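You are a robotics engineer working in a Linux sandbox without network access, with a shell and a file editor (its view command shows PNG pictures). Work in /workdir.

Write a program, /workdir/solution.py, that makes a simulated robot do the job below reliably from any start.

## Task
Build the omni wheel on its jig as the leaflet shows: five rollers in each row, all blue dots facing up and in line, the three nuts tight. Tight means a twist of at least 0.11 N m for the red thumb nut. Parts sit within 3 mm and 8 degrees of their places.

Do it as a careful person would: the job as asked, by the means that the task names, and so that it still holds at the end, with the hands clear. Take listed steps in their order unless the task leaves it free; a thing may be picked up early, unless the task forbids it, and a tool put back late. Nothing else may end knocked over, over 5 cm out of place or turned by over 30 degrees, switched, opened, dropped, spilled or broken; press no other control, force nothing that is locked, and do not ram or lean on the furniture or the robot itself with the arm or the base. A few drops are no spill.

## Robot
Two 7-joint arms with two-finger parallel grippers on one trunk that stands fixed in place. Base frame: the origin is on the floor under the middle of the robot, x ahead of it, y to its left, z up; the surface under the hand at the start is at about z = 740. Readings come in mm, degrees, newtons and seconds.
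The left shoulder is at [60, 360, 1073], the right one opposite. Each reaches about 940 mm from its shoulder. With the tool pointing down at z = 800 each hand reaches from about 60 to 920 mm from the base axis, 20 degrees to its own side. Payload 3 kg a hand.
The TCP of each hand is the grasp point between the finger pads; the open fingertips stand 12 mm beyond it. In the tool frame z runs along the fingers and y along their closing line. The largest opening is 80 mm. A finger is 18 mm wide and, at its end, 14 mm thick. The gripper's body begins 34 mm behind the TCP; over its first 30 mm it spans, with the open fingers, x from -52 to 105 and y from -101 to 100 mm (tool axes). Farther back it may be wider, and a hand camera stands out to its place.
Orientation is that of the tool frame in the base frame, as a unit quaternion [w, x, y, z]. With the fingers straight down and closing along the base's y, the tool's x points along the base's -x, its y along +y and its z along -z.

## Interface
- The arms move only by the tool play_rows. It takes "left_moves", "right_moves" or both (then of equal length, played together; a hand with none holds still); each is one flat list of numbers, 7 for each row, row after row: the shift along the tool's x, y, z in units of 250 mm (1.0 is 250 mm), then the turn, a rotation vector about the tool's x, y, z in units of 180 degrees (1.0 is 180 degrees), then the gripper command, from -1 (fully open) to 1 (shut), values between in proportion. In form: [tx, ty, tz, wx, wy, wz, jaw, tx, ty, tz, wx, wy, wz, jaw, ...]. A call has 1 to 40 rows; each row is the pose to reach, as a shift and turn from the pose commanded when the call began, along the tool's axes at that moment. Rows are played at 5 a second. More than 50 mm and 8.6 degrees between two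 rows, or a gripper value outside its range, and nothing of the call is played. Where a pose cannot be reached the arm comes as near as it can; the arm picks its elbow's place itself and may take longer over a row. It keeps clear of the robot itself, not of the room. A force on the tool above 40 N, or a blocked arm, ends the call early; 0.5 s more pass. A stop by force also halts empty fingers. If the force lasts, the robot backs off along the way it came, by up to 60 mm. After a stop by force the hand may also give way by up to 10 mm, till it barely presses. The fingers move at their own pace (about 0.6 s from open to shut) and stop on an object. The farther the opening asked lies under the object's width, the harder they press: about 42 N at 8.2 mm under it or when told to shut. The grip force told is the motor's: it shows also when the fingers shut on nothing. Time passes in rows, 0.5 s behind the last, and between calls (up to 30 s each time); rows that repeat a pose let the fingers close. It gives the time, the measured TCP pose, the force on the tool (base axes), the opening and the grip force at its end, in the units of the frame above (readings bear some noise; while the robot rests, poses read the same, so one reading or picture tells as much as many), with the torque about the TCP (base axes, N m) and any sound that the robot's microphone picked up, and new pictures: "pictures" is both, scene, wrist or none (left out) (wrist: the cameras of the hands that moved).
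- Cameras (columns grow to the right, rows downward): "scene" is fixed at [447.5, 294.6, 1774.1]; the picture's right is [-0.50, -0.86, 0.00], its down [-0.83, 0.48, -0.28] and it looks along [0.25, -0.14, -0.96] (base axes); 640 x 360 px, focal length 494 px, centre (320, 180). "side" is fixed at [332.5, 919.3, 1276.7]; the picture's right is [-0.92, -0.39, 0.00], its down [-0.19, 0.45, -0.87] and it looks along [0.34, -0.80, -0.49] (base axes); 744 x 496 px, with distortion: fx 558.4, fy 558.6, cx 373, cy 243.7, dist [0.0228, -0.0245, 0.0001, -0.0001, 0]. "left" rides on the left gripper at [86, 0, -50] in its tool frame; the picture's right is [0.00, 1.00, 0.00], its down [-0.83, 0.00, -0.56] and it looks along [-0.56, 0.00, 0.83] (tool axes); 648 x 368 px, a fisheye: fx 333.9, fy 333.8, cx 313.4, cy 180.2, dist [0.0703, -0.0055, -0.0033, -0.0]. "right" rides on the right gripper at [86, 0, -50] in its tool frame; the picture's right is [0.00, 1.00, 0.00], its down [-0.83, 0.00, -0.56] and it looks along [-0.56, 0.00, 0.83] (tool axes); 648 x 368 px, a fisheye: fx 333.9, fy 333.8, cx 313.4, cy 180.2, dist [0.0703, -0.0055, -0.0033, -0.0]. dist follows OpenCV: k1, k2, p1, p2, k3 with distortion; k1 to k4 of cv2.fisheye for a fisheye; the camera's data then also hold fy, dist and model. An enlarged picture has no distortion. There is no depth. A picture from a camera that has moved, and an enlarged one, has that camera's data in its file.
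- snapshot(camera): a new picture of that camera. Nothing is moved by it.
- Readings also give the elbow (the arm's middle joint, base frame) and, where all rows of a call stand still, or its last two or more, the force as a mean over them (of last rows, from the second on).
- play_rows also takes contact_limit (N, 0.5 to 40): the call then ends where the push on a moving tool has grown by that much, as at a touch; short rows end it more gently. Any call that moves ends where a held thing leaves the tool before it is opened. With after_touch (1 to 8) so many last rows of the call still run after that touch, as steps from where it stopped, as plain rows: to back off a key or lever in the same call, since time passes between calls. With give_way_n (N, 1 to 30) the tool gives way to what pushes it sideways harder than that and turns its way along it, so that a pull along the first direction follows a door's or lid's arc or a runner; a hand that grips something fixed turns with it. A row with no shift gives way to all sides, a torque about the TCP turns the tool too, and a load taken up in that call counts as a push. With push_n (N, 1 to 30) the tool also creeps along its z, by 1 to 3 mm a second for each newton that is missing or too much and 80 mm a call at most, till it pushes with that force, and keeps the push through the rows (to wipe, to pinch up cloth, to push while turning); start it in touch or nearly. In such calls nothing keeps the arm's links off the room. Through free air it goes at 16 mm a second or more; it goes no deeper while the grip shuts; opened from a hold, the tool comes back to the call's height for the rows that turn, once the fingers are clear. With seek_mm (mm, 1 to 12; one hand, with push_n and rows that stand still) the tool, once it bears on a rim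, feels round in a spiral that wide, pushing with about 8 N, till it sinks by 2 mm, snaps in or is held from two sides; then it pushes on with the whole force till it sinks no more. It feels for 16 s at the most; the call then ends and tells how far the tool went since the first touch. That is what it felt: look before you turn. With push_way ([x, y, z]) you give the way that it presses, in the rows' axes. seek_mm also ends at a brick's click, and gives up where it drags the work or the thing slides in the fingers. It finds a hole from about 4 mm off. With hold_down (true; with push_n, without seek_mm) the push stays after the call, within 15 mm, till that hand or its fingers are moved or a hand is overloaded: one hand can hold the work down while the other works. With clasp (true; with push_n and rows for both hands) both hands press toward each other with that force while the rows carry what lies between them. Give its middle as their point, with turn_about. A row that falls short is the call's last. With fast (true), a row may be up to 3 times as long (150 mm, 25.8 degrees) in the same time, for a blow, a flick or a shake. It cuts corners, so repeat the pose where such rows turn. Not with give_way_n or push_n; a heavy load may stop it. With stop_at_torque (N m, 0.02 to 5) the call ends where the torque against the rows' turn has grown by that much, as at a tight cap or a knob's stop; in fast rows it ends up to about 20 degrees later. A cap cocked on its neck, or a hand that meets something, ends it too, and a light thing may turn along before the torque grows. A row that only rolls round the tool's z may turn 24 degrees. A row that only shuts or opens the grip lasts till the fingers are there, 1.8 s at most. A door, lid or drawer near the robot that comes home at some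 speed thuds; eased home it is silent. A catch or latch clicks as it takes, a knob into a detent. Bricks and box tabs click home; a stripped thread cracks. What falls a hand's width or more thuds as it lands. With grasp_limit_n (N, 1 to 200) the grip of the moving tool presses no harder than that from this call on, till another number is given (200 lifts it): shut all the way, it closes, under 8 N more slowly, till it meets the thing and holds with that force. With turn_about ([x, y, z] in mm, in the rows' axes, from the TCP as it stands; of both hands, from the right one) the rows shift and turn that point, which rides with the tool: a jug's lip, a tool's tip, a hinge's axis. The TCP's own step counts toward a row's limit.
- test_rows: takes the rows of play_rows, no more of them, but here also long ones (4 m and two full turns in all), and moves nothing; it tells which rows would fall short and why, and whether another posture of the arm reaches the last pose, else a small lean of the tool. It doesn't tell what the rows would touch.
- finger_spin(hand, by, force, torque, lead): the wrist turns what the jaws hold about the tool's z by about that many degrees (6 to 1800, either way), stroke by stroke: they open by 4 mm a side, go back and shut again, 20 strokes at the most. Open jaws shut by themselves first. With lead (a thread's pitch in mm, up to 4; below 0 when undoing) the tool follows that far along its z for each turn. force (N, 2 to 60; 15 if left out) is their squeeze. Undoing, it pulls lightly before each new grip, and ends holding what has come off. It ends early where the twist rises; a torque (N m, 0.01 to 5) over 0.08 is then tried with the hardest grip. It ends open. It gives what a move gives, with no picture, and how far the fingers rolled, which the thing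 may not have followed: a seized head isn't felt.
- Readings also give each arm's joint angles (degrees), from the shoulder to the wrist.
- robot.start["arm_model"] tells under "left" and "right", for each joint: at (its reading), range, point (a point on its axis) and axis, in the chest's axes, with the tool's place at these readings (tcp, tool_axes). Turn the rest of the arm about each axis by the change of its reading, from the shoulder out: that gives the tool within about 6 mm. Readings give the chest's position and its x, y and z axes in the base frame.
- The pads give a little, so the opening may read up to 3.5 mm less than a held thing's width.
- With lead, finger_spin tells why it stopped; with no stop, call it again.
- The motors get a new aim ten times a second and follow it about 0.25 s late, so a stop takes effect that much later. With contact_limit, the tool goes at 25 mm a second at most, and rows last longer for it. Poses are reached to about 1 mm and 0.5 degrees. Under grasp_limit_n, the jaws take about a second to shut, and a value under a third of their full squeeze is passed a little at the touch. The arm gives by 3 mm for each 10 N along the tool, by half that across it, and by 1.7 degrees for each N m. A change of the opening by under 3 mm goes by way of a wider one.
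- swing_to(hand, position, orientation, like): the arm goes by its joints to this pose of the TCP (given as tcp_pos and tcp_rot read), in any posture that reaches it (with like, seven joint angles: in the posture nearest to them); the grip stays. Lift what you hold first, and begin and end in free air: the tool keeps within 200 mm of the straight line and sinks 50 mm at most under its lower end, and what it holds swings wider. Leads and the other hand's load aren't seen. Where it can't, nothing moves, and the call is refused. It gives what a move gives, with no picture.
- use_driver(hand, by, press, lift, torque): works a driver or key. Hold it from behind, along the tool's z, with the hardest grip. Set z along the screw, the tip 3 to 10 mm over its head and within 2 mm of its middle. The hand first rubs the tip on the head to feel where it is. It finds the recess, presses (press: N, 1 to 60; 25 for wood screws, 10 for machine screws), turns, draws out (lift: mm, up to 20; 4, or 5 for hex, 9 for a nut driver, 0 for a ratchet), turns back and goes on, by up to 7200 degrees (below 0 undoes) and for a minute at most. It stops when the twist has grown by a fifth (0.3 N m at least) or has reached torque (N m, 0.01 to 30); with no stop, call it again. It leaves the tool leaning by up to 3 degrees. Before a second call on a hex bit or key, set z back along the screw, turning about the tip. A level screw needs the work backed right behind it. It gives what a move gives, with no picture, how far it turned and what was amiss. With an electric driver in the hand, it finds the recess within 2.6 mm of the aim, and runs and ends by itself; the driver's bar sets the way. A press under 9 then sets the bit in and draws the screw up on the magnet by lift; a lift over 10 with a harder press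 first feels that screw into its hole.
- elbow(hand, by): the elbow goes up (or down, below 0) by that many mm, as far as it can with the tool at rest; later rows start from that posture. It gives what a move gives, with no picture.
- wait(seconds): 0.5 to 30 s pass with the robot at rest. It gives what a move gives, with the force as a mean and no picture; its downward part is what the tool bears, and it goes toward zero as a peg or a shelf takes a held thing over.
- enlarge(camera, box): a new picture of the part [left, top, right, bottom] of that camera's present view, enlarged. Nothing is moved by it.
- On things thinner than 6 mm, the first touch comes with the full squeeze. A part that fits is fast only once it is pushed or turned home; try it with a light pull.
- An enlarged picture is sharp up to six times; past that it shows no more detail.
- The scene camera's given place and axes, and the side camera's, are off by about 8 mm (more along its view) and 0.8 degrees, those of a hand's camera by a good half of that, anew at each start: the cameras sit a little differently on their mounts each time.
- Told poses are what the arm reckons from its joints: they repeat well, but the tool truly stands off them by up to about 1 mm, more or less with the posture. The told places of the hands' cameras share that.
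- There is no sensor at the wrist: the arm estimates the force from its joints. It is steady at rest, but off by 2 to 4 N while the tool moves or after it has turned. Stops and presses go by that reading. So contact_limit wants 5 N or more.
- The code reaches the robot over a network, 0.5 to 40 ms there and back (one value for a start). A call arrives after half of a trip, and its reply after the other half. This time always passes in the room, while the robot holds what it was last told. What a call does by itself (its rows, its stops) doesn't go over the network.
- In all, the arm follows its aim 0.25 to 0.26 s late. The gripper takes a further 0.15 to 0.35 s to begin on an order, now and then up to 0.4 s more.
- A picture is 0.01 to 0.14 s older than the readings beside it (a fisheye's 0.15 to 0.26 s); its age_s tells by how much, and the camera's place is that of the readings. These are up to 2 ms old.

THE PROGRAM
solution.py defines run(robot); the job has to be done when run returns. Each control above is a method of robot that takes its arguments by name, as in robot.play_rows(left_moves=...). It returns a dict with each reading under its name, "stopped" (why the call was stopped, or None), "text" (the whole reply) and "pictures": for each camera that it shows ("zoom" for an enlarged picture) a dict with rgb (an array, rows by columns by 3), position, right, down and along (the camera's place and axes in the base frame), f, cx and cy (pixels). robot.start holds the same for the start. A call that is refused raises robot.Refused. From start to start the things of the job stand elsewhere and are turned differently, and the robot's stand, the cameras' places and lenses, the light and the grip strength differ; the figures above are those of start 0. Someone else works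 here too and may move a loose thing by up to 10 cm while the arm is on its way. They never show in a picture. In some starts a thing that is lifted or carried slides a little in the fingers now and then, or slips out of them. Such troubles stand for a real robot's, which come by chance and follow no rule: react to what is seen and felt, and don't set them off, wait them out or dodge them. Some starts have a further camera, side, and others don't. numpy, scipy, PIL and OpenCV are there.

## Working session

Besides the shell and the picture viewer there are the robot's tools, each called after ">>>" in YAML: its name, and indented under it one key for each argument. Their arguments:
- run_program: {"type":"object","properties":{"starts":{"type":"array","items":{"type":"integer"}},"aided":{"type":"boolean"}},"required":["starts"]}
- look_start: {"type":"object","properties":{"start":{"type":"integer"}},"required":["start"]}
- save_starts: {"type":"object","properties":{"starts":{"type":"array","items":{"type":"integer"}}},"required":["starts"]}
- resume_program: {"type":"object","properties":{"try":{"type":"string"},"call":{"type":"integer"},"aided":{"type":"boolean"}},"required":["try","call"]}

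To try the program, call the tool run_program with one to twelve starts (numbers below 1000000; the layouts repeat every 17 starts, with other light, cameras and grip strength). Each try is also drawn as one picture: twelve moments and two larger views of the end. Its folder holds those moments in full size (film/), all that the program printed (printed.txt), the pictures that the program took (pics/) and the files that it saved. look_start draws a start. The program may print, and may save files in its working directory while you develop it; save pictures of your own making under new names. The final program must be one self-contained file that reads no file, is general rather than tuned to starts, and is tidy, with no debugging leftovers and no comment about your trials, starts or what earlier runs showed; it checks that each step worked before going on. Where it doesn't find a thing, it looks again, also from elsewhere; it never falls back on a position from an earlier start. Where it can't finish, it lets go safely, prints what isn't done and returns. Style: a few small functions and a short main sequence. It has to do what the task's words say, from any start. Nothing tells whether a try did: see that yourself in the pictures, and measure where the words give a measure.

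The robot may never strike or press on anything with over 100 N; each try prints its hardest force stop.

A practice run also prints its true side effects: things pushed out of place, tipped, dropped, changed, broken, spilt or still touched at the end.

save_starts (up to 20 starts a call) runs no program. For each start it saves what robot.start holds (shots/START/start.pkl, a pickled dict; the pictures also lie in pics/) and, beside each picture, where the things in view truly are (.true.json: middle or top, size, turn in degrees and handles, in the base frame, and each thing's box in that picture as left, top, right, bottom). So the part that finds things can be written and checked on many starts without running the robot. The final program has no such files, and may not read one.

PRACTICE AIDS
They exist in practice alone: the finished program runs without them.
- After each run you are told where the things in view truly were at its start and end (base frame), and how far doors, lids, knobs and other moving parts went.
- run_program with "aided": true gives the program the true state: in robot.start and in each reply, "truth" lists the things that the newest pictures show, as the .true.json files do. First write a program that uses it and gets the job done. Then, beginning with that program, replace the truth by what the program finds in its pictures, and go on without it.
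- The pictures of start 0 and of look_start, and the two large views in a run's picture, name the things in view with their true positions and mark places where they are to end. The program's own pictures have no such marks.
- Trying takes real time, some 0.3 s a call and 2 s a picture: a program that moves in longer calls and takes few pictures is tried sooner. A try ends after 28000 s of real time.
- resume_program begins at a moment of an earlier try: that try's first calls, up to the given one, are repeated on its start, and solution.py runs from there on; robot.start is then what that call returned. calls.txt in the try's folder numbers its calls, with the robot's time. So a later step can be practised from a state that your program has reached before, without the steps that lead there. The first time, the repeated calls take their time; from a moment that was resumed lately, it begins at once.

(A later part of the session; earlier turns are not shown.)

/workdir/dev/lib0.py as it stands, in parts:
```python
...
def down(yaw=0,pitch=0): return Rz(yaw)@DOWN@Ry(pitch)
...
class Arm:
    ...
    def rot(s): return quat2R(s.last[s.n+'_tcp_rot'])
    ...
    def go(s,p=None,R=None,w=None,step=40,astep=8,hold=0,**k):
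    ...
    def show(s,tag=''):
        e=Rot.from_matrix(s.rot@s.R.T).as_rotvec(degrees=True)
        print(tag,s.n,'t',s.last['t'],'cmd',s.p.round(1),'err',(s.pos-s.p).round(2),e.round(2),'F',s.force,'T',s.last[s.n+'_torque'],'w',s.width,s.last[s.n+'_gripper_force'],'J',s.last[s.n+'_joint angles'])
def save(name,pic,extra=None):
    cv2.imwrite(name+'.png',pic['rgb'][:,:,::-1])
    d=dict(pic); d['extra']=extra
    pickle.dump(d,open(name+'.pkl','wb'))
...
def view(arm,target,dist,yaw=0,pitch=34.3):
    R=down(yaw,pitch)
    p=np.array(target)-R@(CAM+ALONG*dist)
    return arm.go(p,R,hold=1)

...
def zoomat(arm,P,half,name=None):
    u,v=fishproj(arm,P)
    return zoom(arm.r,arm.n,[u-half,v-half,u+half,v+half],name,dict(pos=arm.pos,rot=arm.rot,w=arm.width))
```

```bash
cd /workdir; cut -c1-420 runs/003_start0/printed.txt; cat > dev/mont.py <<'E'
import sys
from PIL import Image
out=sys.argv[1]; n=int(sys.argv[2]); sz=int(sys.argv[3]); ims=[Image.open(f).convert('RGB') for f in sys.argv[4:]]
W=Image.new('RGB',(sz*n,sz*((len(ims)+n-1)//n)))
for i,im in enumerate(ims):
    k=sz/max(im.size); W.paste(im.resize((int(im.size[0]*k),int(im.size[1]*k)),Image.LANCZOS),(sz*(i%n),sz*(i//n)))
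W.save(out)
E
cd runs/003_start0; python3 ../../dev/mont.py /tmp/a.png 2 648 hub0.png hub1.png hub2.png hub4.png;  python3 ../../dev/mont.py /tmp/b.png 3 540 mid1.png mid4.png side0.png side4.png roller.png nut.png; python3 ../../dev/mont.py /tmp/c.png 3 540 finger0.png finger1.png finger2.png hand1.png own40z.png nut2.png
```

```text
SHORT [-10.94135994  11.           5.07724627] ['left hand out of reach, approached as far as the arm can: row 12 (row 12: the arm is stretched; short by 16.0 mm and 1.0 degrees)', "left joints allow a turn about the tool's z of: [230.0, -100.0]"]
 left t 6.0 cmd [705.9 141.  930.3] err [0. 0. 0.] [0. 0. 0.] F [1.7 0.1 0.7] T [-0.23, 0.02, -0.16] w 79.9 0.1 J [11.7, 65.5, 11.3, 34.2, 0.3, 112.0, 19.4]
 left t 7.9 cmd [630.4 130.  925. ] err [ 0.13 -0.2   0.62] [ 0.23  0.46 -0.  ] F [0.2 0.8 0.9] T [-0.25, -0.03, -0.13] w 79.9 0.0 J [11.9, 21.9, 10.7, 111.7, -5.5, 47.3, 25.6]
 left t 10.3 cmd [640.4 188.3 915.3] err [-0.06 -0.46  0.52] [ 0.25  0.04 -0.22] F [ 3.3  0.3 -1.5] T [0.13, 0.5, -0.37] w 79.9 0.0 J [-6.5, 20.1, 22.3, 120.4, -1.0, 34.0, -45.3]
 left t 13.6 cmd [622.5  86.8 915.3] err [-0.27 -0.56  0.82] [ 0.1   0.14 -0.06] F [-1.1  0.6  0.7] T [-0.31, -0.33, -0.06] w 79.9 0.1 J [29.2, 22.6, -1.8, 113.0, -12.9, 41.5, 77.0]
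 left t 16.0 cmd [572.7 166.9 884.4] err [-0.43 -0.16  0.89] [ 0.17  0.17 -0.13] F [ 1.3 -0.2 -1.3] T [0.09, 0.11, 0.15] w 79.9 0.0 J [27.1, 16.6, -15.2, 140.9, -48.2, -10.0, 43.2]
 left t 19.3 cmd [766.6 320.  925.3] err [-1.72 -0.6  -0.  ] [-0.02  0.29 -0.11] F [1.6 0.4 0. ] T [-0.08, -0.1, -0.23] w 79.9 0.0 J [-0.7, 68.8, 12.4, 28.2, -9.3, 108.8, 5.3]
 left t 21.1 cmd [703.4 320.  920. ] err [ 0.33 -0.3   0.72] [ 0.    0.46 -0.23] F [0.9 0.6 1.3] T [-0.19, 0.01, -0.15] w 79.9 0.1 J [-7.6, 27.1, 12.3, 104.5, -7.2, 49.6, 7.9]
 left t 23.5 cmd [713.4 378.3 910.3] err [ 0.84 -0.76  1.12] [ 0.25  0.04 -0.22] F [ 2.7  0.8 -1.6] T [0.19, 0.36, -0.19] w 79.9 0.1 J [-26.4, 29.5, 25.4, 107.0, -5.1, 41.7, -61.0]
 left t 26.8 cmd [695.5 276.8 910.3] err [-0.07 -0.86  0.72] [ 0.34  0.49 -0.06] F [-0.6  1.2  1.4] T [-0.44, -0.25, -0.06] w 79.9 0.0 J [10.5, 24.5, -1.9, 111.4, -11.3, 38.5, 57.2]
 left t 28.8 cmd [639.2 320.  879.4] err [ 0.37 -0.5   0.99] [-0.1   0.45 -0.5 ] F [-0.4  1.7 -0.5] T [-0.2, -0.12, -0.25] w 79.9 0.1 J [8.9, 20.1, -10.9, 136.2, -36.1, -7.0, 36.2]
 left t 31.4 cmd [655.8 458.  849.2] err [ 0.75 -0.1   1.48] [ 0.22  0.36 -0.07] F [0.9 0.8 0.5] T [-0.25, -0.05, -0.18] w 79.9 0.0 J [-19.8, 48.7, 16.6, 77.9, -15.2, 90.3, 0.1]
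 left t 33.5 cmd [687.6 230.  851.7] err [ 0.05 -0.4   0.62] [ 0.11  0.46 -0.  ] F [1.1 0.8 0.3] T [-0.19, 0.07, -0.22] w 79.9 0.1 J [-10.3, 35.3, 23.8, 105.7, -19.8, 43.5, 24.2]
 left t 35.5 cmd [494.9 344.  846.9] err [0.68 0.2  1.44] [ 0.22 -0.02 -0.13] F [0.6 2.  1.3] T [-0.31, 0.02, -0.01] w 79.9 0.0 J [-25.4, 11.0, 26.5, 142.7, -8.1, 37.7, 7.8]
 right t 40.0 cmd [742.1 -60.  916.5] err [-0.29  0.   -0.5 ] [-0.01 -0.18 -0.11] F [ 0.3  0.9 -0.8] T [-0.11, 0.06, -0.17] w 79.9 0.1 J [21.8, 60.6, 0.9, 44.3, 4.9, 88.9, 21.7]
 right t 41.3 cmd [704.4 -60.  910. ] err [0.33 0.8  0.72] [ 0.   -0.23 -0.11] F [-1.4  0.5  1. ] T [-0.09, -0.14, -0.21] w 79.9 0.0 J [26.2, 38.3, -1.5, 86.6, 1.1, 54.9, 24.5]
 right t 43.7 cmd [ 714.4 -118.3  900.3] err [ 0.14 -0.04  0.12] [ 0.28 -0.17 -0.03] F [ 1.2 -2.3  1.2] T [-0.01, -0.1, 0.02] w 79.9 0.1 J [7.7, 34.3, 13.0, 98.9, -0.7, 39.8, -41.4]
 right t 47.0 cmd [696.5 -16.8 900.3] err [0.43 0.16 0.22] [0.11 0.07 0.08] F [-2.9  0.7  2.4] T [-0.02, -0.11, -0.19] w 79.9 0.0 J [41.7, 40.8, -14.5, 86.7, 0.0, 50.1, 70.8]
 right t 49.0 cmd [640.2 -60.  869.4] err [ 0.17 -0.    0.09] [ 0.   -0.02 -0.  ] F [-1.8 -0.8  1.5] T [-0.08, -0.12, -0.13] w 79.9 0.0 J [51.9, 31.2, -26.3, 120.9, -24.2, 5.1, 55.7]
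 right t 51.3 cmd [500. -60. 950.] err [ 0.2 -0.1  0. ] [-0.   -0.23 -0.23] F [0.2 0.6 0.4] T [-0.08, 0.02, -0.2] w 40.0 0.1 J [39.0, 6.8, -4.7, 129.5, 0.7, 43.6, 34.0]
 right t 52.3 cmd [500. -60. 950.] err [0.2 0.  0. ] [ 0.   -0.23 -0.23] F [0.5 0.7 0.9] T [-0.11, 0.04, -0.2] w 40.0 0.1 J [39.0, 6.8, -4.7, 129.5, 0.6, 43.6, 34.0]
 left t 55.6 cmd [ 500.   150.2 1007.8] err [ 0.3  -0.62  1.27] [-0.04  0.36 -0.19] F [ 2.4 -0.2 -2.4] T [0.28, 0.35, -0.31] w 79.9 0.1 J [11.0, -4.7, -0.4, 141.6, 71.0, 59.3, -128.1]
 right t 58.8 cmd [500. -60. 950.] err [0.2 0.  0.1] [ 0.  0. -0.] F [ 3.9 -3.6  0.8] T [0.02, 0.15, -0.04] w 40.0 0.1 J [32.3, 6.8, 2.0, 129.3, -0.4, 43.8, -55.5]
 left t 59.7 cmd [ 500.   150.2 1007.8] err [ 0.2  -0.42  1.17] [ 0.03  0.43 -0.23] F [ 1.9 -0.8 -2.2] T [0.29, 0.45, -0.25] w 79.9 0.1 J [11.0, -4.7, -0.4, 141.6, 71.0, 59.3, -128.0]
 right t 61.9 cmd [500. -60. 950.] err [0.2 0.  0.1] [ 0.    0.   -0.16] F [ 3.7 -3.2  1. ] T [-0.03, 0.13, -0.03] w 0.0 33.3 J [32.3, 6.8, 2.0, 129.3, -0.3, 43.8, -55.4]
{'stopped': None, 'text': 'right hand would fall short: row 1 (row 1: the arm is stretched; short by 53.0 mm and 12.0 degrees; no clear posture reaches the last pose from here)', 'right hand would fall short': 'row 1 (row 1: the arm is stretched; short by 53.0 mm and 12.0 degrees; no clear posture reaches the last pose from here)', 'truth': [{'name': 'orange middle plate', 'centre': [747.0, 320.0, 774.0], 'size': [12
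{'stopped': None, 'text': 'every row is in reach', 'every row is in reach': '', 'truth': [{'name': 'orange middle plate', 'centre': [747.0, 320.0, 774.0], 'size': [121.0, 121.0, 24.0], 'yaw': -90.0, 'tilt': 0, 'foot_top_z': [762.0, 785.0]}, {'name': 'silver side plate', 'centre': [748.0, -60.0, 767.0], 'size': [121.0, 118.0, 9.0], 'yaw': -90.0, 'tilt': 0, 'foot_top_z': [762.0, 771.0]}, {'name': 'black roller', 'centr
{'stopped': None, 'text': 'every row is in reach', 'every row is in reach': '', 'truth': [{'name': 'orange middle plate', 'centre': [747.0, 320.0, 774.0], 'size': [121.0, 121.0, 24.0], 'yaw': -90.0, 'tilt': 0, 'foot_top_z': [762.0, 785.0]}, {'name': 'silver side plate', 'centre': [748.0, -60.0, 767.0], 'size': [121.0, 118.0, 9.0], 'yaw': -90.0, 'tilt': 0, 'foot_top_z': [762.0, 771.0]}, {'name': 'black roller', 'centr
```

View /tmp/a.png

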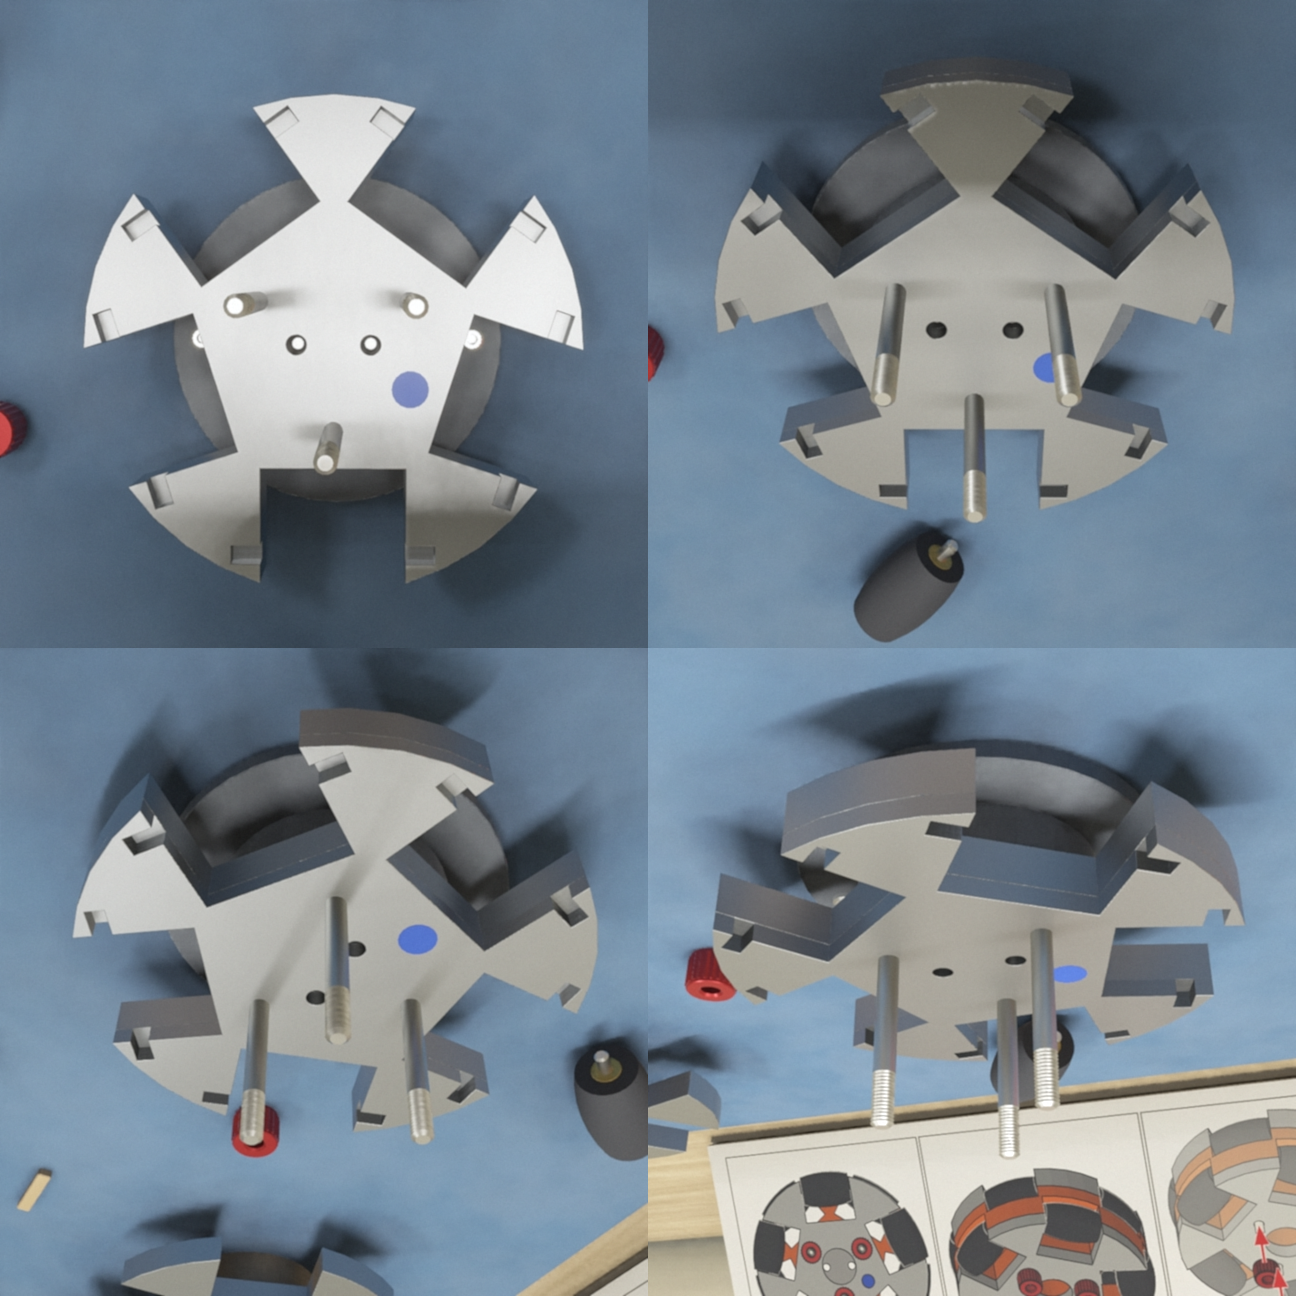

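View /tmp/b.png

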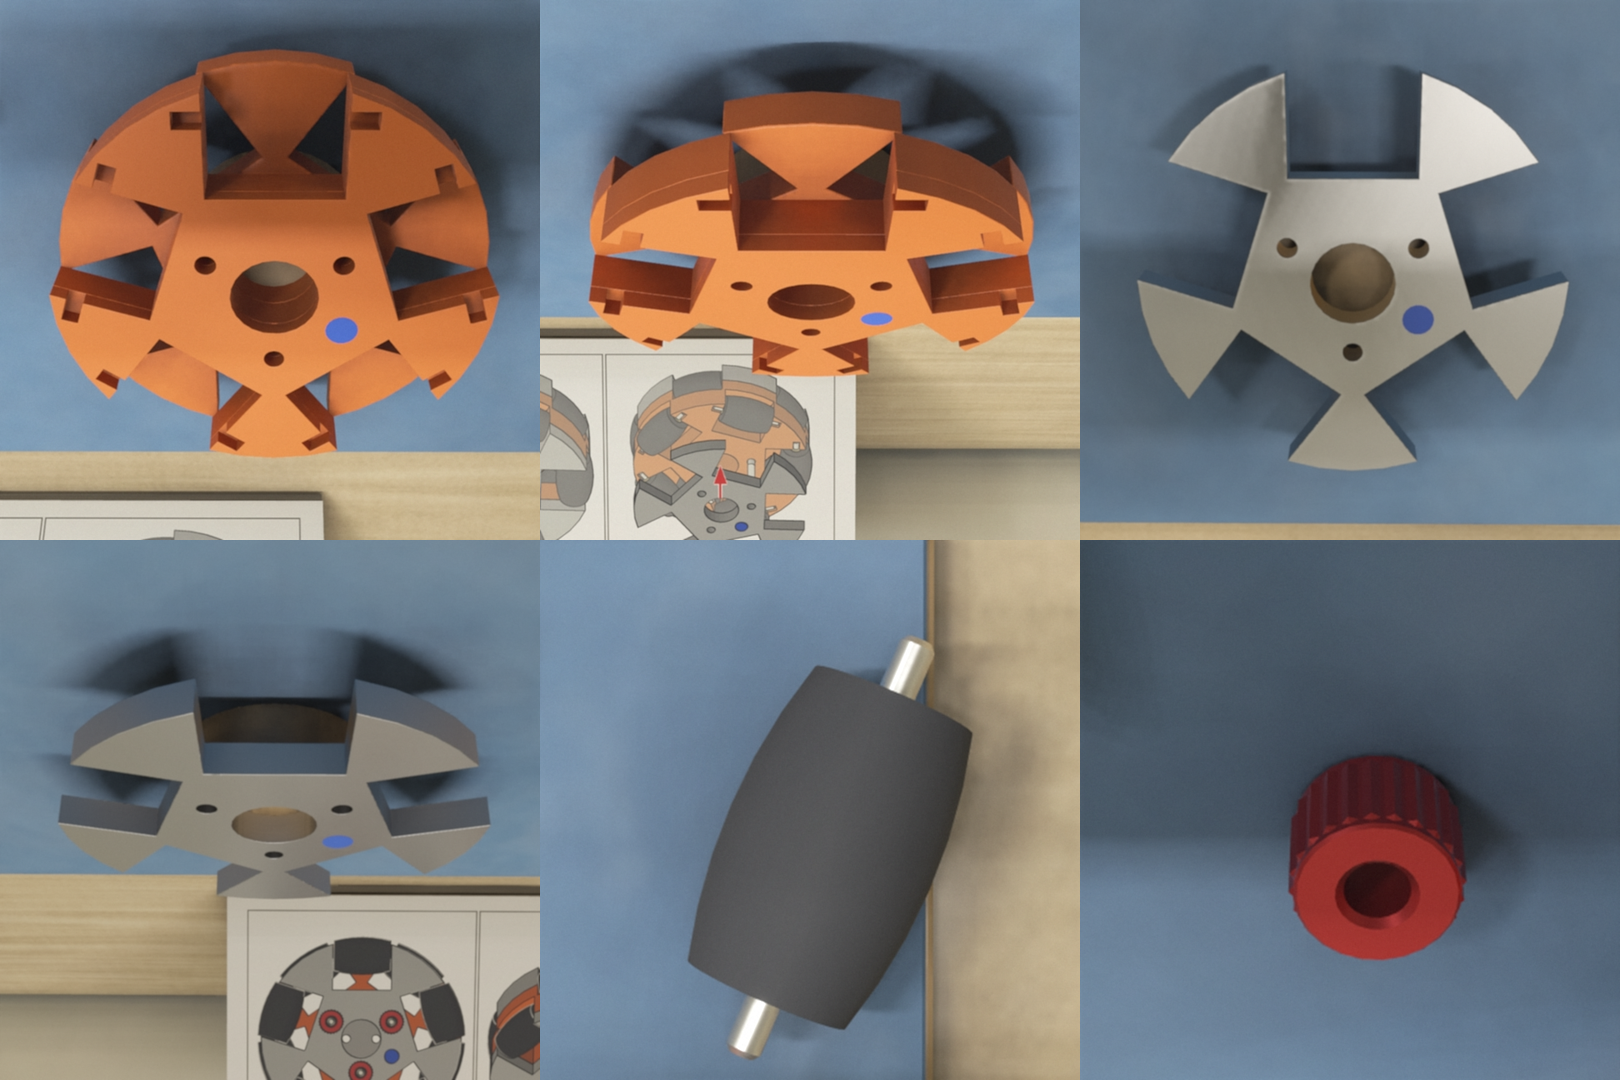

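View /tmp/c.png

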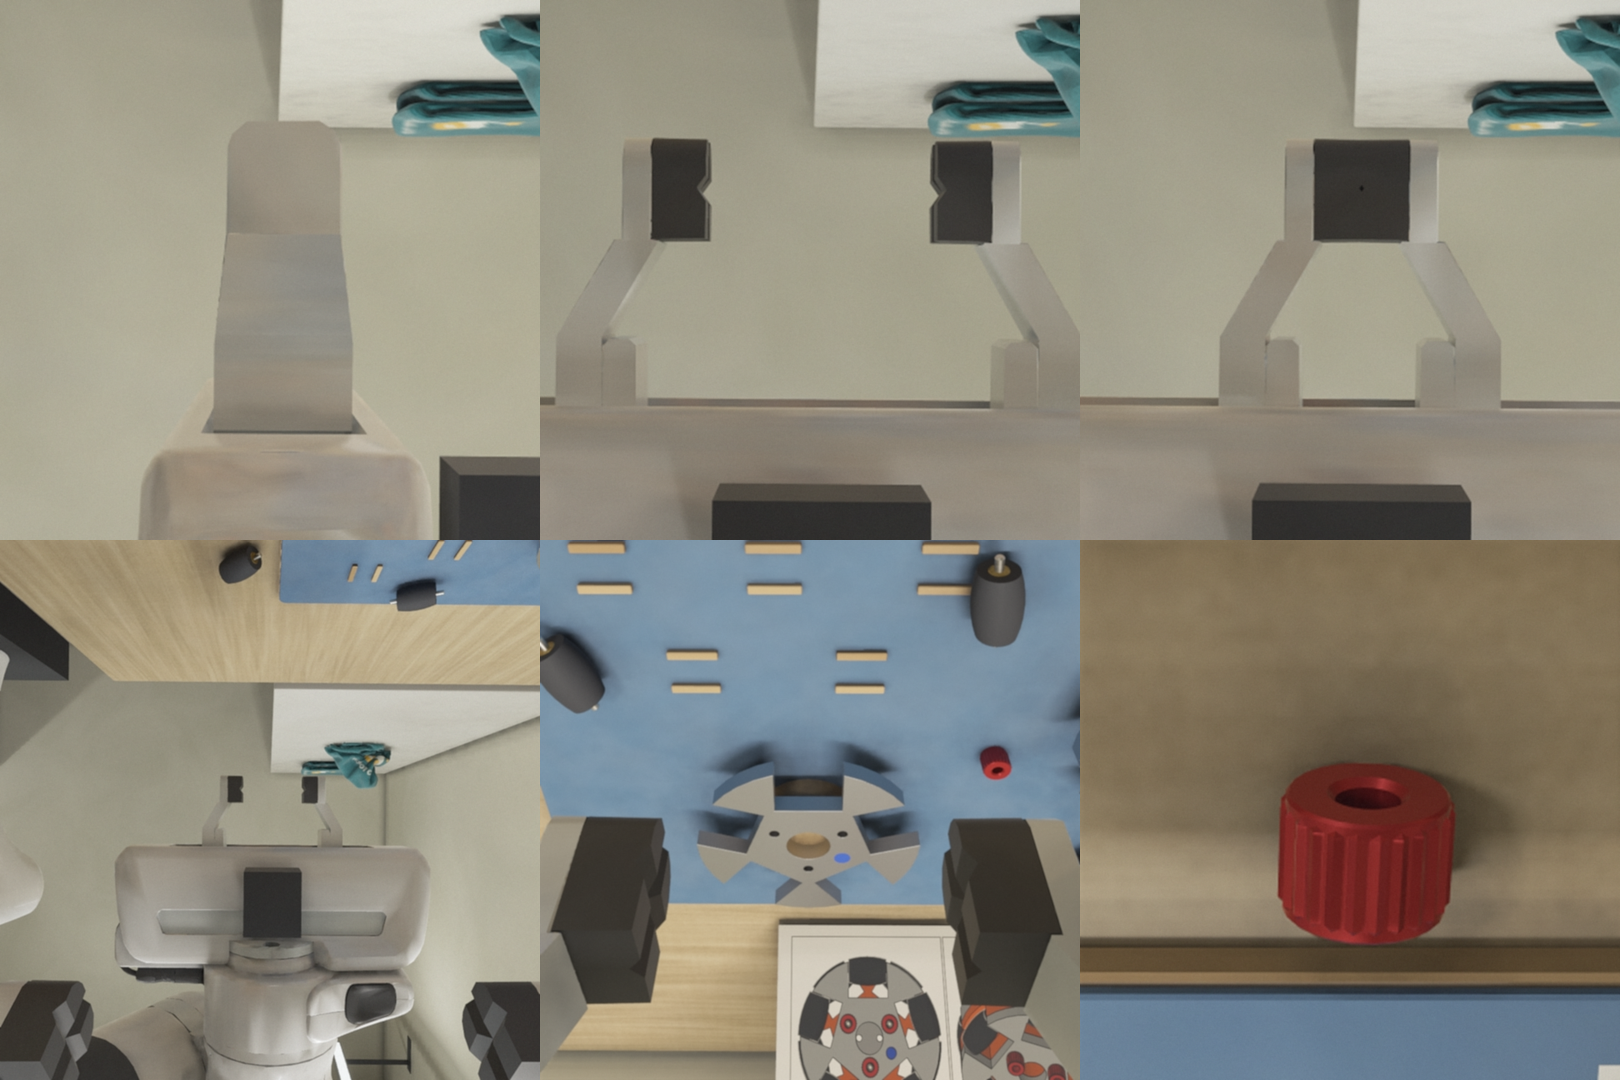

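```bash
cd /workdir; cat > dev/vis0.py <<'E'
import numpy as np, cv2, pickle
from scipy.spatial.transform import Rotation as Rot
from scipy.optimize import least_squares
from scipy import ndimage as ndi
def load(f): return pickle.load(open(f,'rb'))
class V:
    def __init__(s,d):
        s.d=d; s.rgb=d['rgb']; s.R0=np.array([d['right'],d['down'],d['along']]).T; s.p0=np.array(d['position'])
        u,_,vt=np.linalg.svd(s.R0); s.R0=u@vt
        s.T=d['extra']['rot']; s.tp=d['extra']['pos']; s.fix(np.zeros(6)); s.fs=1
        s.img=cv2.GaussianBlur(np.sqrt(s.rgb.astype(np.float32))*16,(0,0),1.0)
    def fix(s,h):
        s.R=s.T@Rot.from_rotvec(np.radians(h[3:6])).as_matrix()@s.T.T@s.R0; s.p=s.p0+s.T@h[:3]
    def proj(s,P):
        q=(np.asarray(P)-s.p)@s.R
        return q[...,:2]/q[...,2:]*s.d['f']*s.fs+[s.d['cx']-.5,s.d['cy']-.5]
    def ray(s,uv):
        uv=np.asarray(uv,float); q=(uv-[s.d['cx']-.5,s.d['cy']-.5])/s.d['f']
        return np.concatenate([q,np.ones(q.shape[:-1]+(1,))],-1)@s.R.T
    def plane(s,uv,z):
        r=s.ray(uv); return s.p+r*((z-s.p[2])/r[...,2:])
def edges(v,uv,n,rng):
    t=np.arange(-rng,rng+.01,.5)
    q=(uv[:,None]+t[None,:,None]*n[:,None]).astype(np.float32)
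    pr=cv2.remap(v.img,q[...,0],q[...,1],cv2.INTER_LINEAR,borderMode=cv2.BORDER_REPLICATE)
    g=np.linalg.norm(np.gradient(pr,axis=1),axis=2)*2
    pk=np.zeros_like(g); pk[:,1:-1]=(g[:,1:-1]>=g[:,2:])&(g[:,1:-1]>g[:,:-2])
    sc=pk*np.minimum(g,12)*np.exp(-.5*(t/(.7*rng))**2)
    i=np.clip(sc.argmax(1),1,len(t)-2); k=np.arange(len(uv))
    a,b,c=g[k,i-1],g[k,i],g[k,i+1]
    off=t[i]+.5*np.clip(.5*(a-c)/np.minimum(a-2*b+c,-1e-6),-1,1)
    H,W=v.rgb.shape[:2]
    ok=(b>2.5)&(sc.max(1)>0)&(uv[:,0]>2)&(uv[:,1]>2)&(uv[:,0]<W-3)&(uv[:,1]<H-3)
    return uv+off[:,None]*n,ok
def seg(a,b,n):
    a=np.array(a,float);b=np.array(b,float); t=(np.arange(n)+1)/(n+1)
    return a+t[:,None]*(b-a),np.tile((b-a)/np.linalg.norm(b-a),(n,1))
def arc(c,r,a0,a1,n):
    a=np.radians(a0+(a1-a0)*(np.arange(n)+.5)/n)
    return np.array(c)+r*np.c_[np.cos(a),np.sin(a),0*a],np.c_[-np.sin(a),np.cos(a),0*a]
def Rz(a): return Rot.from_euler('z',a,degrees=True).as_matrix()
def draw(v,P,name,k=2,col=(0,255,0),im=None):
    if im is None: im=cv2.resize(v.rgb[:,:,::-1],None,fx=k,fy=k,interpolation=cv2.INTER_CUBIC)
    for u in v.proj(P):
        if np.all(np.abs(u)<5000): cv2.circle(im,tuple(int(x) for x in np.round(((u+.5)*k-.5)*16)),16,col,-1,cv2.LINE_AA,4)
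    if name: cv2.imwrite(name,im)
    return im
E
cat > dev/g1.py <<'E'
import sys; sys.path.insert(0,'dev')
from vis0 import *
names=['R','half','core','slotr','sloth','slotl','studr','holer','dotr','dota','dotrad','bore']
g0=np.array([61,17.5,30,50.8,2.4,25,21,2.75,21,60,4.4,12])
def model(g,kind):
    R,h,c,sr,sh,sl,st,hr,dr,da,drad,bore=g
    L=[]
    for k in range(5):
        M=Rz(72*k+(0 if kind=='hub' else 36)); l=[seg([c,-h,0],[c,h,0],14)]
        a=np.degrees(np.arcsin(h/R)); l.append(arc([0,0,0],R,a+1,71-a,16))
        for s in (1,-1):
            l.append(seg([c,s*h,0],[sr-sh if kind!='side' else 58,s*h,0],8))
            if kind!='side':
                l+=[seg([sr-sh,s*h,0],[sr-sh,s*sl,0],4),seg([sr+sh,s*h,0],[sr+sh,s*sl,0],4),seg([sr-sh,s*sl,0],[sr+sh,s*sl,0],3)]
        L+=[(p@M.T,t@M.T) for p,t in l]
    L.append(arc(Rz(da)@[dr,0,0],drad,0,360,16))
    if kind!='hub':
        L.append(arc([0,0,0],bore,0,360,24))
        for a in (0,120,240): L.append(arc(Rz(a)@[st,0,0],hr,0,360,12))
    return np.vstack([p for p,t in L]),np.vstack([t for p,t in L])
def bluedot(v):
    r=v.rgb.astype(float); m=(r[...,2]>1.25*r[...,1])&(r[...,2]-r[...,1]>2.0*(r[...,1]-r[...,0]))&(r[...,2]>100)
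    m=ndi.binary_opening(m,iterations=2); l,n=ndi.label(m); i=np.argmax(np.bincount(l.ravel())[1:])+1
    return np.array(ndi.center_of_mass(l==i))[::-1]
if __name__=='__main__':
  for group in ((('hub',[675,130,773,0]),('mid',[747,320,785.5,0])),(('side',[747,-60,771,0]),)):
    vs=[(j,V(load(f'runs/003_start0/{k}{i}.pkl'))) for j,(k,_) in enumerate(group) for i in range(5)]
    poses=np.array([p for _,p in group],float)
    def f(h):
        out=[]
        for j,v in vs:
            v.fix(h); out+=list(v.proj(poses[j,:3]+Rz(60)@[21,0,0])-v.dot)
        return np.r_[out,h[:3]/2,h[3:]*5]
    for j,v in vs: v.dot=bluedot(v)
    h=least_squares(f,np.zeros(6),loss='soft_l1').x; print(h.round(2),f(h).round(1))
    n=len(group)*4
    x=np.r_[h,poses.ravel(),g0,np.zeros(3*len(vs)),0]
    def pts(x,i):
        j,v=vs[i]; v.fix(x[:6]); v.fs=1+x[-1]/100; v.p=v.p+x[18+n+3*i:21+n+3*i]; q=x[6+4*j:10+4*j]
        P,T=cache(tuple(x[6+n:18+n]),group[j][0]); M=Rz(q[3]); return P@M.T+q[:3],T@M.T
    import functools; cache=functools.lru_cache(8)(model)
    for rng in (10,6,4,3,2):
        obs=[]
        for i,(j,v) in enumerate(vs):
            P,T=pts(x,i); uv=v.proj(P); t=v.proj(P+.1*T)-uv; t/=np.linalg.norm(t,axis=1)[:,None]; nn=np.c_[-t[:,1],t[:,0]]
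            e,ok=edges(v,uv,nn,rng); obs.append((e,nn,ok))
        def f(x):
            out=[]
            for i,(j,v) in enumerate(vs):
                P,T=pts(x,i); e,nn,ok=obs[i]; out.append(((v.proj(P)-e)*nn).sum(1)[ok])
            return np.r_[np.concatenate(out),x[18+n:-1]*1.0]
        x=least_squares(f,x,loss='cauchy',f_scale=rng/5,x_scale=1.).x
        print(rng,np.median(np.abs(f(x))))
    print('he',x[:6].round(2),'poses',x[6:6+n].round(2)); print(dict(zip(names,x[6+n:18+n].round(2).tolist()))); print(x[18+n:-1].reshape(-1,3).round(2),x[-1])
    for i,(j,v) in enumerate(vs): draw(v,pts(x,i)[0],f'/tmp/f_{group[j][0]}{i%5}.png',1)
    pickle.dump((x,vs),open(f'/tmp/fit_{group[0][0]}.pkl','wb'))
E
python3 dev/g1.py; python3 -c "
import pickle
for n in ('own40','own40z','own0z'):
    d=pickle.load(open('/workdir/runs/003_start0/'+n+'.pkl','rb')); print({k:v for k,v in d.items() if k!='rgb'})
"; python3 dev/mont.py /tmp/a.png 2 648 /tmp/f_hub1.png /tmp/f_hub4.png /tmp/f_mid2.png /tmp/f_side1.png
```

```text
[ 2.46 -3.3  -0.49  0.    1.38 -0.25] [ -0.2  -2.6   7.8  -8.3 -11.3  -2.    8.6  -8.2  -5.4  -8.9  -2.9   0.7
   0.5   2.6  -9.9  11.9   9.1   9.4   1.5   9.    1.2  -1.7  -0.2   0.
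   6.9  -1.3]
10 1.045721392305746
6 0.30710047537339846
4 0.26623018040359003
3 0.24411086317100142
2 0.24043618497514552
he [-5.073e+01 -1.120e+00  7.190e+01  4.000e-02  5.900e-01 -1.100e-01] poses [ 6.7675e+02  1.2991e+02  7.8417e+02 -7.0000e-02  7.5035e+02  3.1992e+02
  7.8657e+02 -8.0000e-02]
{'R': 37.85, 'half': 11.06, 'core': 18.85, 'slotr': 31.98, 'sloth': 1.42, 'slotl': 15.53, 'studr': 13.17, 'holer': 1.73, 'dotr': 13.5, 'dota': 59.81, 'dotrad': 2.78, 'bore': 7.42}
[[ 0.1  -4.12 -0.23]
 [-0.26  0.03  0.2 ]
 [-0.11  0.05  0.07]
 [ 0.09  0.2  -0.17]
 [ 1.3  -0.41  0.1 ]
 [-0.05 -0.29  1.06]
 [ 0.83  0.16 -0.13]
 [ 1.    0.25 -0.16]
 [-0.26 -3.66  1.98]
 [-0.06 -0.09  0.05]] 0.383831065965957
[-1.78 -1.23  9.92 -0.01  0.03 -0.  ] [ 0.2  0.2 -9.7 -6.5  4.4 -1.3 -2.5  0.8  1.4  2.7 -0.9 -0.6  5.  -0.
  0.2 -0. ]
10 0.35033881823901747
6 0.2152678951718319
4 0.23170153922009118
3 0.18979491899782583
2 0.1945141990455484
he [-1.2932e+02  1.0000e-01  1.8997e+02  4.0000e-01  4.3000e-01  1.0000e-02] poses [ 7.4865e+02 -5.8830e+01  7.6969e+02 -5.0000e-02]
{'R': 0.16, 'half': 0.05, 'core': 0.08, 'slotr': 15.48, 'sloth': 2.31, 'slotl': 37.5, 'studr': 0.05, 'holer': 0.01, 'dotr': 0.06, 'dota': 59.77, 'dotrad': 0.01, 'bore': 0.03}
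[[ 0.41  0.27  0.47]
 [-0.48 -0.08 -0.48]
 [ 0.02 -0.09 -0.29]
 [-0.12 -0.27  0.19]
 [ 0.09  0.76  0.03]] 0.2749075964876118
{'position': array([414.2, -59.2, 999.5]), 'right': array([0.0033, 1.    , 0.    ]), 'down': array([ 0.8248, -0.0028,  0.5654]), 'along': array([ 0.5654, -0.0019, -0.8248]), 'f': 333.9, 'cx': 313.4, 'cy': 180.2, 'fy': 333.8, 'dist': array([ 0.0703, -0.0055, -0.0033, -0.    ]), 'model': 'fisheye', 'age_s': 0.207, 'extra': None}
{'position': array([414.2, -59.2, 999.5]), 'right': array([0.0033, 1.    , 0.    ]), 'down': array([ 0.8248, -0.0027,  0.5654]), 'along': array([ 0.5654, -0.0019, -0.8248]), 'f': 830.7, 'cx': 319.0, 'cy': 34.2, 'age_s': 0.204, 'extra': {'pos': array([500.2, -60.1, 950. ]), 'rot': array([[-9.999840e-01,  3.999968e-03,  3.999968e-03],
       [ 3.999968e-03,  9.999920e-01, -7.999936e-06],
       [-3.999968e-03,  7.999936e-06, -9.999920e-01]]), 'w': 40.0}}
{'position': array([ 500.4, -145.5, 1000.1]), 'right': array([-1.0e+00,  1.9e-03, -9.0e-04]), 'down': array([0.0011, 0.827 , 0.5622]), 'along': array([ 0.0018,  0.5622, -0.827 ]), 'f': 1556.2, 'cx': 325.9, 'cy': -324.2, 'age_s': 0.225, 'extra': {'pos': array([500.2, -60. , 950.1]), 'rot': array([[-0.00282885, -0.999996  ,  0.        ],
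       [-0.999996  ,  0.00282885,  0.        ],
       [-0.        ,  0.        , -1.        ]]), 'w': 0.0}}
```

View /tmp/a.png

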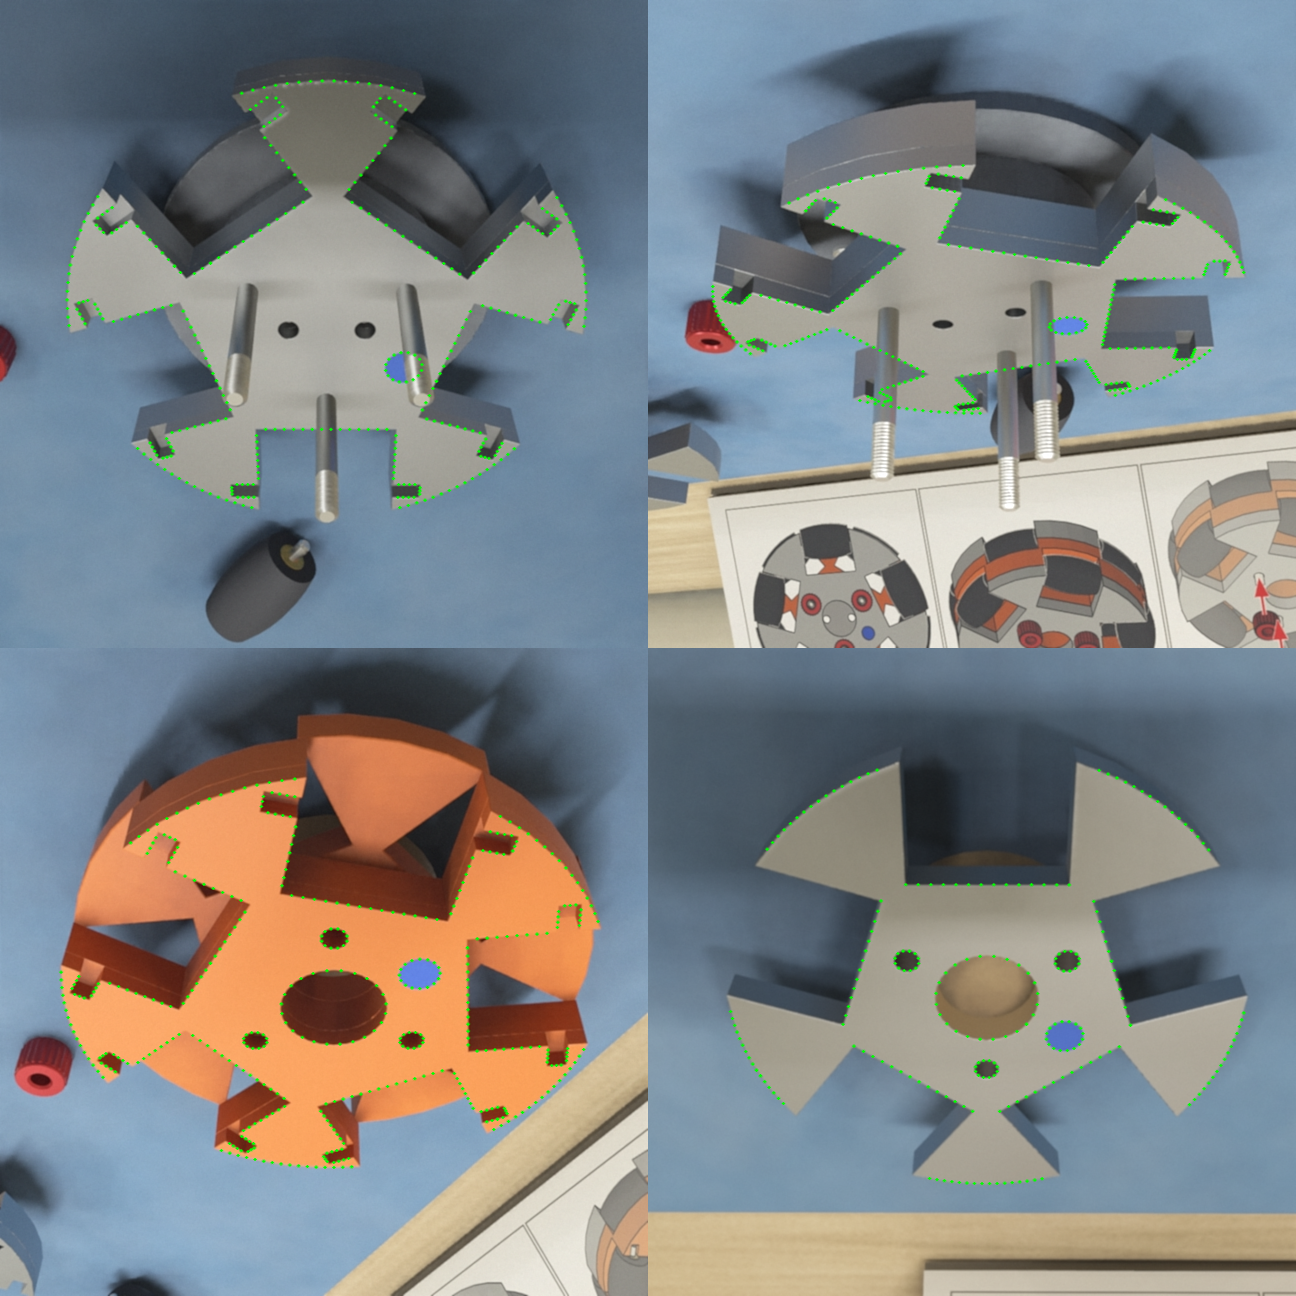

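```bash
cd /workdir; cat > dev/g2.py <<'E'
import sys; sys.path.insert(0,'dev')
from g1 import *
import functools; cache=functools.lru_cache(8)(model)
g=np.array([37.85,11.06,18.85,31.98,1.42,15.53,13.17,1.73,13.5,60,2.78,7.42])*60.5/37.85; g[9]=60
allv={}
for kind,q in (('hub',[675,130,776]),('mid',[747,320,785.5]),('side',[747,-60,771])):
  for i in range(5):
    v=V(load(f'runs/003_start0/{kind}{i}.pkl')); P,T=model(g,kind)
    best=None
    c0=v.plane(bluedot(v),q[2])-Rz(60)@[21.5,0,0]; d=(c0-v.p)/np.linalg.norm(c0-v.p)
    for dd in (-8,-4,0,4,8):
      for side in (-2,0,2):
        x=np.r_[c0+dd*d+side*v.R[:,0],0,0,0]
        W=lambda x,P:Rot.from_rotvec(np.radians(x[3:])).apply(P)+x[:3]
        for rng in (10,6,4,3,2):
            uv=v.proj(W(x,P)); t=v.proj(W(x,P+.1*T))-uv; t/=np.linalg.norm(t,axis=1)[:,None]; nn=np.c_[-t[:,1],t[:,0]]
            e,ok=edges(v,uv,nn,rng)
            f=lambda x:np.r_[((v.proj(W(x,P))-e)*nn).sum(1)[ok],x[3:]*.1]
            x=least_squares(f,x,loss='cauchy',f_scale=rng/5).x
        sc=(np.abs(f(x))<.7).sum()/len(P)
        if best is None or sc>best[0]: best=(sc,x,e,nn,ok)
    sc,x,e,nn,ok=best
    f=lambda y:np.r_[((v.proj(W(y[:6],cache((60.5,)+tuple(y[6:]),kind)[0]))-e)*nn).sum(1)[ok],(y[6:]-g[1:])*.05]
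    y=least_squares(f,np.r_[x,g[1:]],loss='cauchy',f_scale=.4).x
    print(kind,i,round(sc,2),y[:6].round(2),y[6:].round(2),np.median(abs(f(y))).round(2))
    v.x=y[:6]; allv[kind,i]=v
pickle.dump(allv,open('/tmp/allv.pkl','wb'))
for kinds in (('hub','mid'),('side',)):
    def f(z):
        out=[]
        for j,k in enumerate(kinds):
            for i in range(5):
                v=allv[k,i]; v.fix(z[:6]); D=v.R@v.R0.T
                c=D@(v.x[:3]-v.p0)+v.p; r=(Rot.from_matrix(D)*Rot.from_rotvec(np.radians(v.x[3:]))).as_rotvec(degrees=True)
                out+=list(c-z[6+4*j:9+4*j])+list((r-[0,0,z[9+4*j]])*4)
        return np.array(out)
    z=least_squares(f,np.zeros(6+4*len(kinds))).x; print(z.round(2)); print((f(z).reshape(-1,6)/[1,1,1,4,4,4]).round(2))
E
python3 -c "
import numpy as np; np.set_printoptions(suppress=True,linewidth=200)
exec(open('dev/g2.py').read())"
```

```text
hub 0 0.87 [681.38 131.73 785.4   -0.02  -0.55  -0.17] [17.7  30.09 51.25  2.2  24.99 21.05  2.77 21.55 59.92  4.43 11.86] 0.14
hub 1 0.9 [676.48 131.06 786.4    0.04  -0.69  -0.29] [17.73 30.12 51.11  2.3  24.86 21.05  2.77 21.67 59.94  4.48 11.86] 0.19
hub 2 0.92 [677.82 132.58 786.18  -0.48  -0.36  -0.1 ] [17.7  30.14 51.13  2.27 24.83 21.05  2.77 21.52 59.68  4.42 11.86] 0.18
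hub 3 0.88 [674.69 129.57 786.11   0.47  -0.56  -0.18] [17.71 30.13 51.18  2.34 24.88 21.05  2.77 21.68 59.86  4.41 11.86] 0.19
hub 4 0.87 [673.22 133.05 785.02  -0.08  -0.59  -0.11] [17.65 30.18 51.12  2.21 24.75 21.05  2.77 21.64 59.24  4.45 11.86] 0.19
mid 0 0.97 [752.15 322.15 792.61   0.1   -0.54  -0.17] [17.66 30.14 51.06  2.3  24.82 21.07  2.79 21.58 60.06  4.45 11.88] 0.15
mid 1 0.95 [748.54 321.42 793.67   0.01  -0.64  -0.27] [17.66 30.21 51.14  2.24 24.79 21.05  2.77 21.65 59.76  4.44 11.87] 0.17
mid 2 0.98 [749.82 322.52 793.    -0.47  -0.33  -0.13] [17.67 30.15 51.12  2.24 24.79 21.05  2.75 21.51 59.63  4.46 11.82] 0.15
mid 3 0.97 [745.86 318.99 792.8    0.48  -0.17  -0.25] [17.65 30.15 51.12  2.26 24.76 21.05  2.77 21.71 59.86  4.43 11.83] 0.14
mid 4 0.96 [744.18 321.25 792.02   0.11  -0.5   -0.13] [17.63 30.16 51.14  2.21 24.75 21.05  2.67 21.77 59.2   4.46 11.79] 0.22
side 0 1.0 [751.27 -58.52 772.07   0.36  -0.38  -0.16] [17.71 30.15 51.12  2.27 24.82 21.06  2.8  21.59 59.93  4.4  11.9 ] 0.12
side 1 1.0 [751.34 -56.32 774.92   0.4   -0.59   0.03] [17.7  30.15 51.12  2.27 24.82 21.05  2.76 21.66 59.75  4.41 11.93] 0.15
side 2 1.0 [748.61 -56.59 773.93   0.55   0.01  -0.26] [17.72 30.15 51.12  2.27 24.82 21.07  2.74 21.74 59.99  4.4  11.94] 0.16
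side 3 0.97 [750.53 -60.33 773.8    0.1   -0.58   0.07] [17.65 30.18 51.12  2.27 24.82 21.08  2.75 21.56 59.55  4.43 11.91] 0.16
side 4 0.91 [748.55 -58.82 774.2    0.32  -0.24  -0.01] [17.68 30.15 51.12  2.27 24.82 21.06  2.61 21.79 59.08  4.47 11.87] 0.2
[ -2.71  -1.97   7.48   0.07   0.58  -0.11 677.33 129.52 777.61  -0.07 749.21 319.51 784.53  -0.09]
[[-0.07  0.24 -0.14 -0.02  0.04  0.03]
 [-0.14 -0.38 -0.03 -0.03 -0.11 -0.11]
 [-0.08  0.14  0.03 -0.01  0.01  0.07]
 [ 0.36  0.03 -0.03  0.02 -0.17 -0.01]
 [-0.06 -0.03  0.18  0.01 -0.    0.02]
 [-0.    0.7  -0.26  0.08  0.04  0.05]
 [ 0.16 -0.03  0.33 -0.06 -0.05 -0.07]
 [ 0.11 -0.   -0.06 -0.01  0.03  0.05]
 [-0.33 -0.41 -0.27  0.04  0.22 -0.06]
 [ 0.07 -0.26  0.26 -0.    0.08  0.02]]
[  1.69   0.32   2.55   0.37   0.41   0.03 747.95 -59.01 770.06  -0.13]
[[-0.52 -0.44 -0.59  0.    0.03  0.05]
 [ 0.37  1.77  1.34  0.04 -0.18  0.13]
 [ 0.29 -0.09 -0.12  0.01 -0.09 -0.22]
 [ 0.14 -0.5  -0.23  0.09 -0.04  0.12]
 [-0.28 -0.74 -0.41  0.02  0.17 -0.08]]
```

```bash
cd /workdir; cat > dev/e3.py <<'E'
def run(robot):
    R=Arm(robot,'right'); L=Arm(robot,'left')
    hub=np.array([t['centre'] for t in robot.start['truth'] if 'hub' in t['name']][0])+[1,0,-12]
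    R.go([450,-330,1000],down()); L.go([450,330,1000],down())
    for A,sg in ((L,1),(R,-1)):
        A.go([450,sg*150,900],down(0,25),hold=2)
        for w in (70,33,14):
            A.go(w=w,hold=5); A.show('w')
            zoomat(A,A.pos,{70:150,33:105,14:75}[w],f'{A.n}_fing{w}')
        i=0
        for yaw,pitch,d in ((0,0,200),(-70,0,200),(-140,0,200),(0,0,260),(70,0,200),(0,20,200),(0,-25,200),(-60*sg,-20,260),(0,0,200)):
            yaw=yaw*sg if abs(yaw)!=60 else yaw
            view(A,hub,d,yaw,pitch); A.show()
            if i==0: zoomat(A,hub,120,f'{A.n}_early')
            A.last=robot.wait(seconds=1); A.show('  waited')
            zoomat(A,hub,120,f'{A.n}_hub{i}'); i+=1
        tgt=A.p+[5,3,-4]; TR=A.R
        A.go(tgt); A.show('fine')
        for k in range(4):
            A.go(A.p+(tgt-A.pos),TR@A.rot.T@A.R,hold=1); print('fine',(A.pos-tgt).round(2),Rot.from_matrix(A.rot@TR.T).as_rotvec(degrees=True).round(2))
        for k in range(5):
            A.go(A.p+[.2,.2,.2],hold=1); print('step',(A.pos-tgt).round(2),Rot.from_matrix(A.rot@TR.T).as_rotvec(degrees=True).round(2),A.force)
        for k in range(5):
            A.go(A.p-[.2,.2,.2],hold=1); print('step',(A.pos-tgt).round(2),Rot.from_matrix(A.rot@TR.T).as_rotvec(degrees=True).round(2),A.force)
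        for k in range(4):
            A.go(A.p-[0,0,5],step=2,hold=1); print('down',(A.pos-tgt).round(2),Rot.from_matrix(A.rot@TR.T).as_rotvec(degrees=True).round(2),A.force)
        A.go([450,330*sg,1000],down())
E
cat dev/lib0.py dev/e3.py > solution.py
```

```text
(no output)
```

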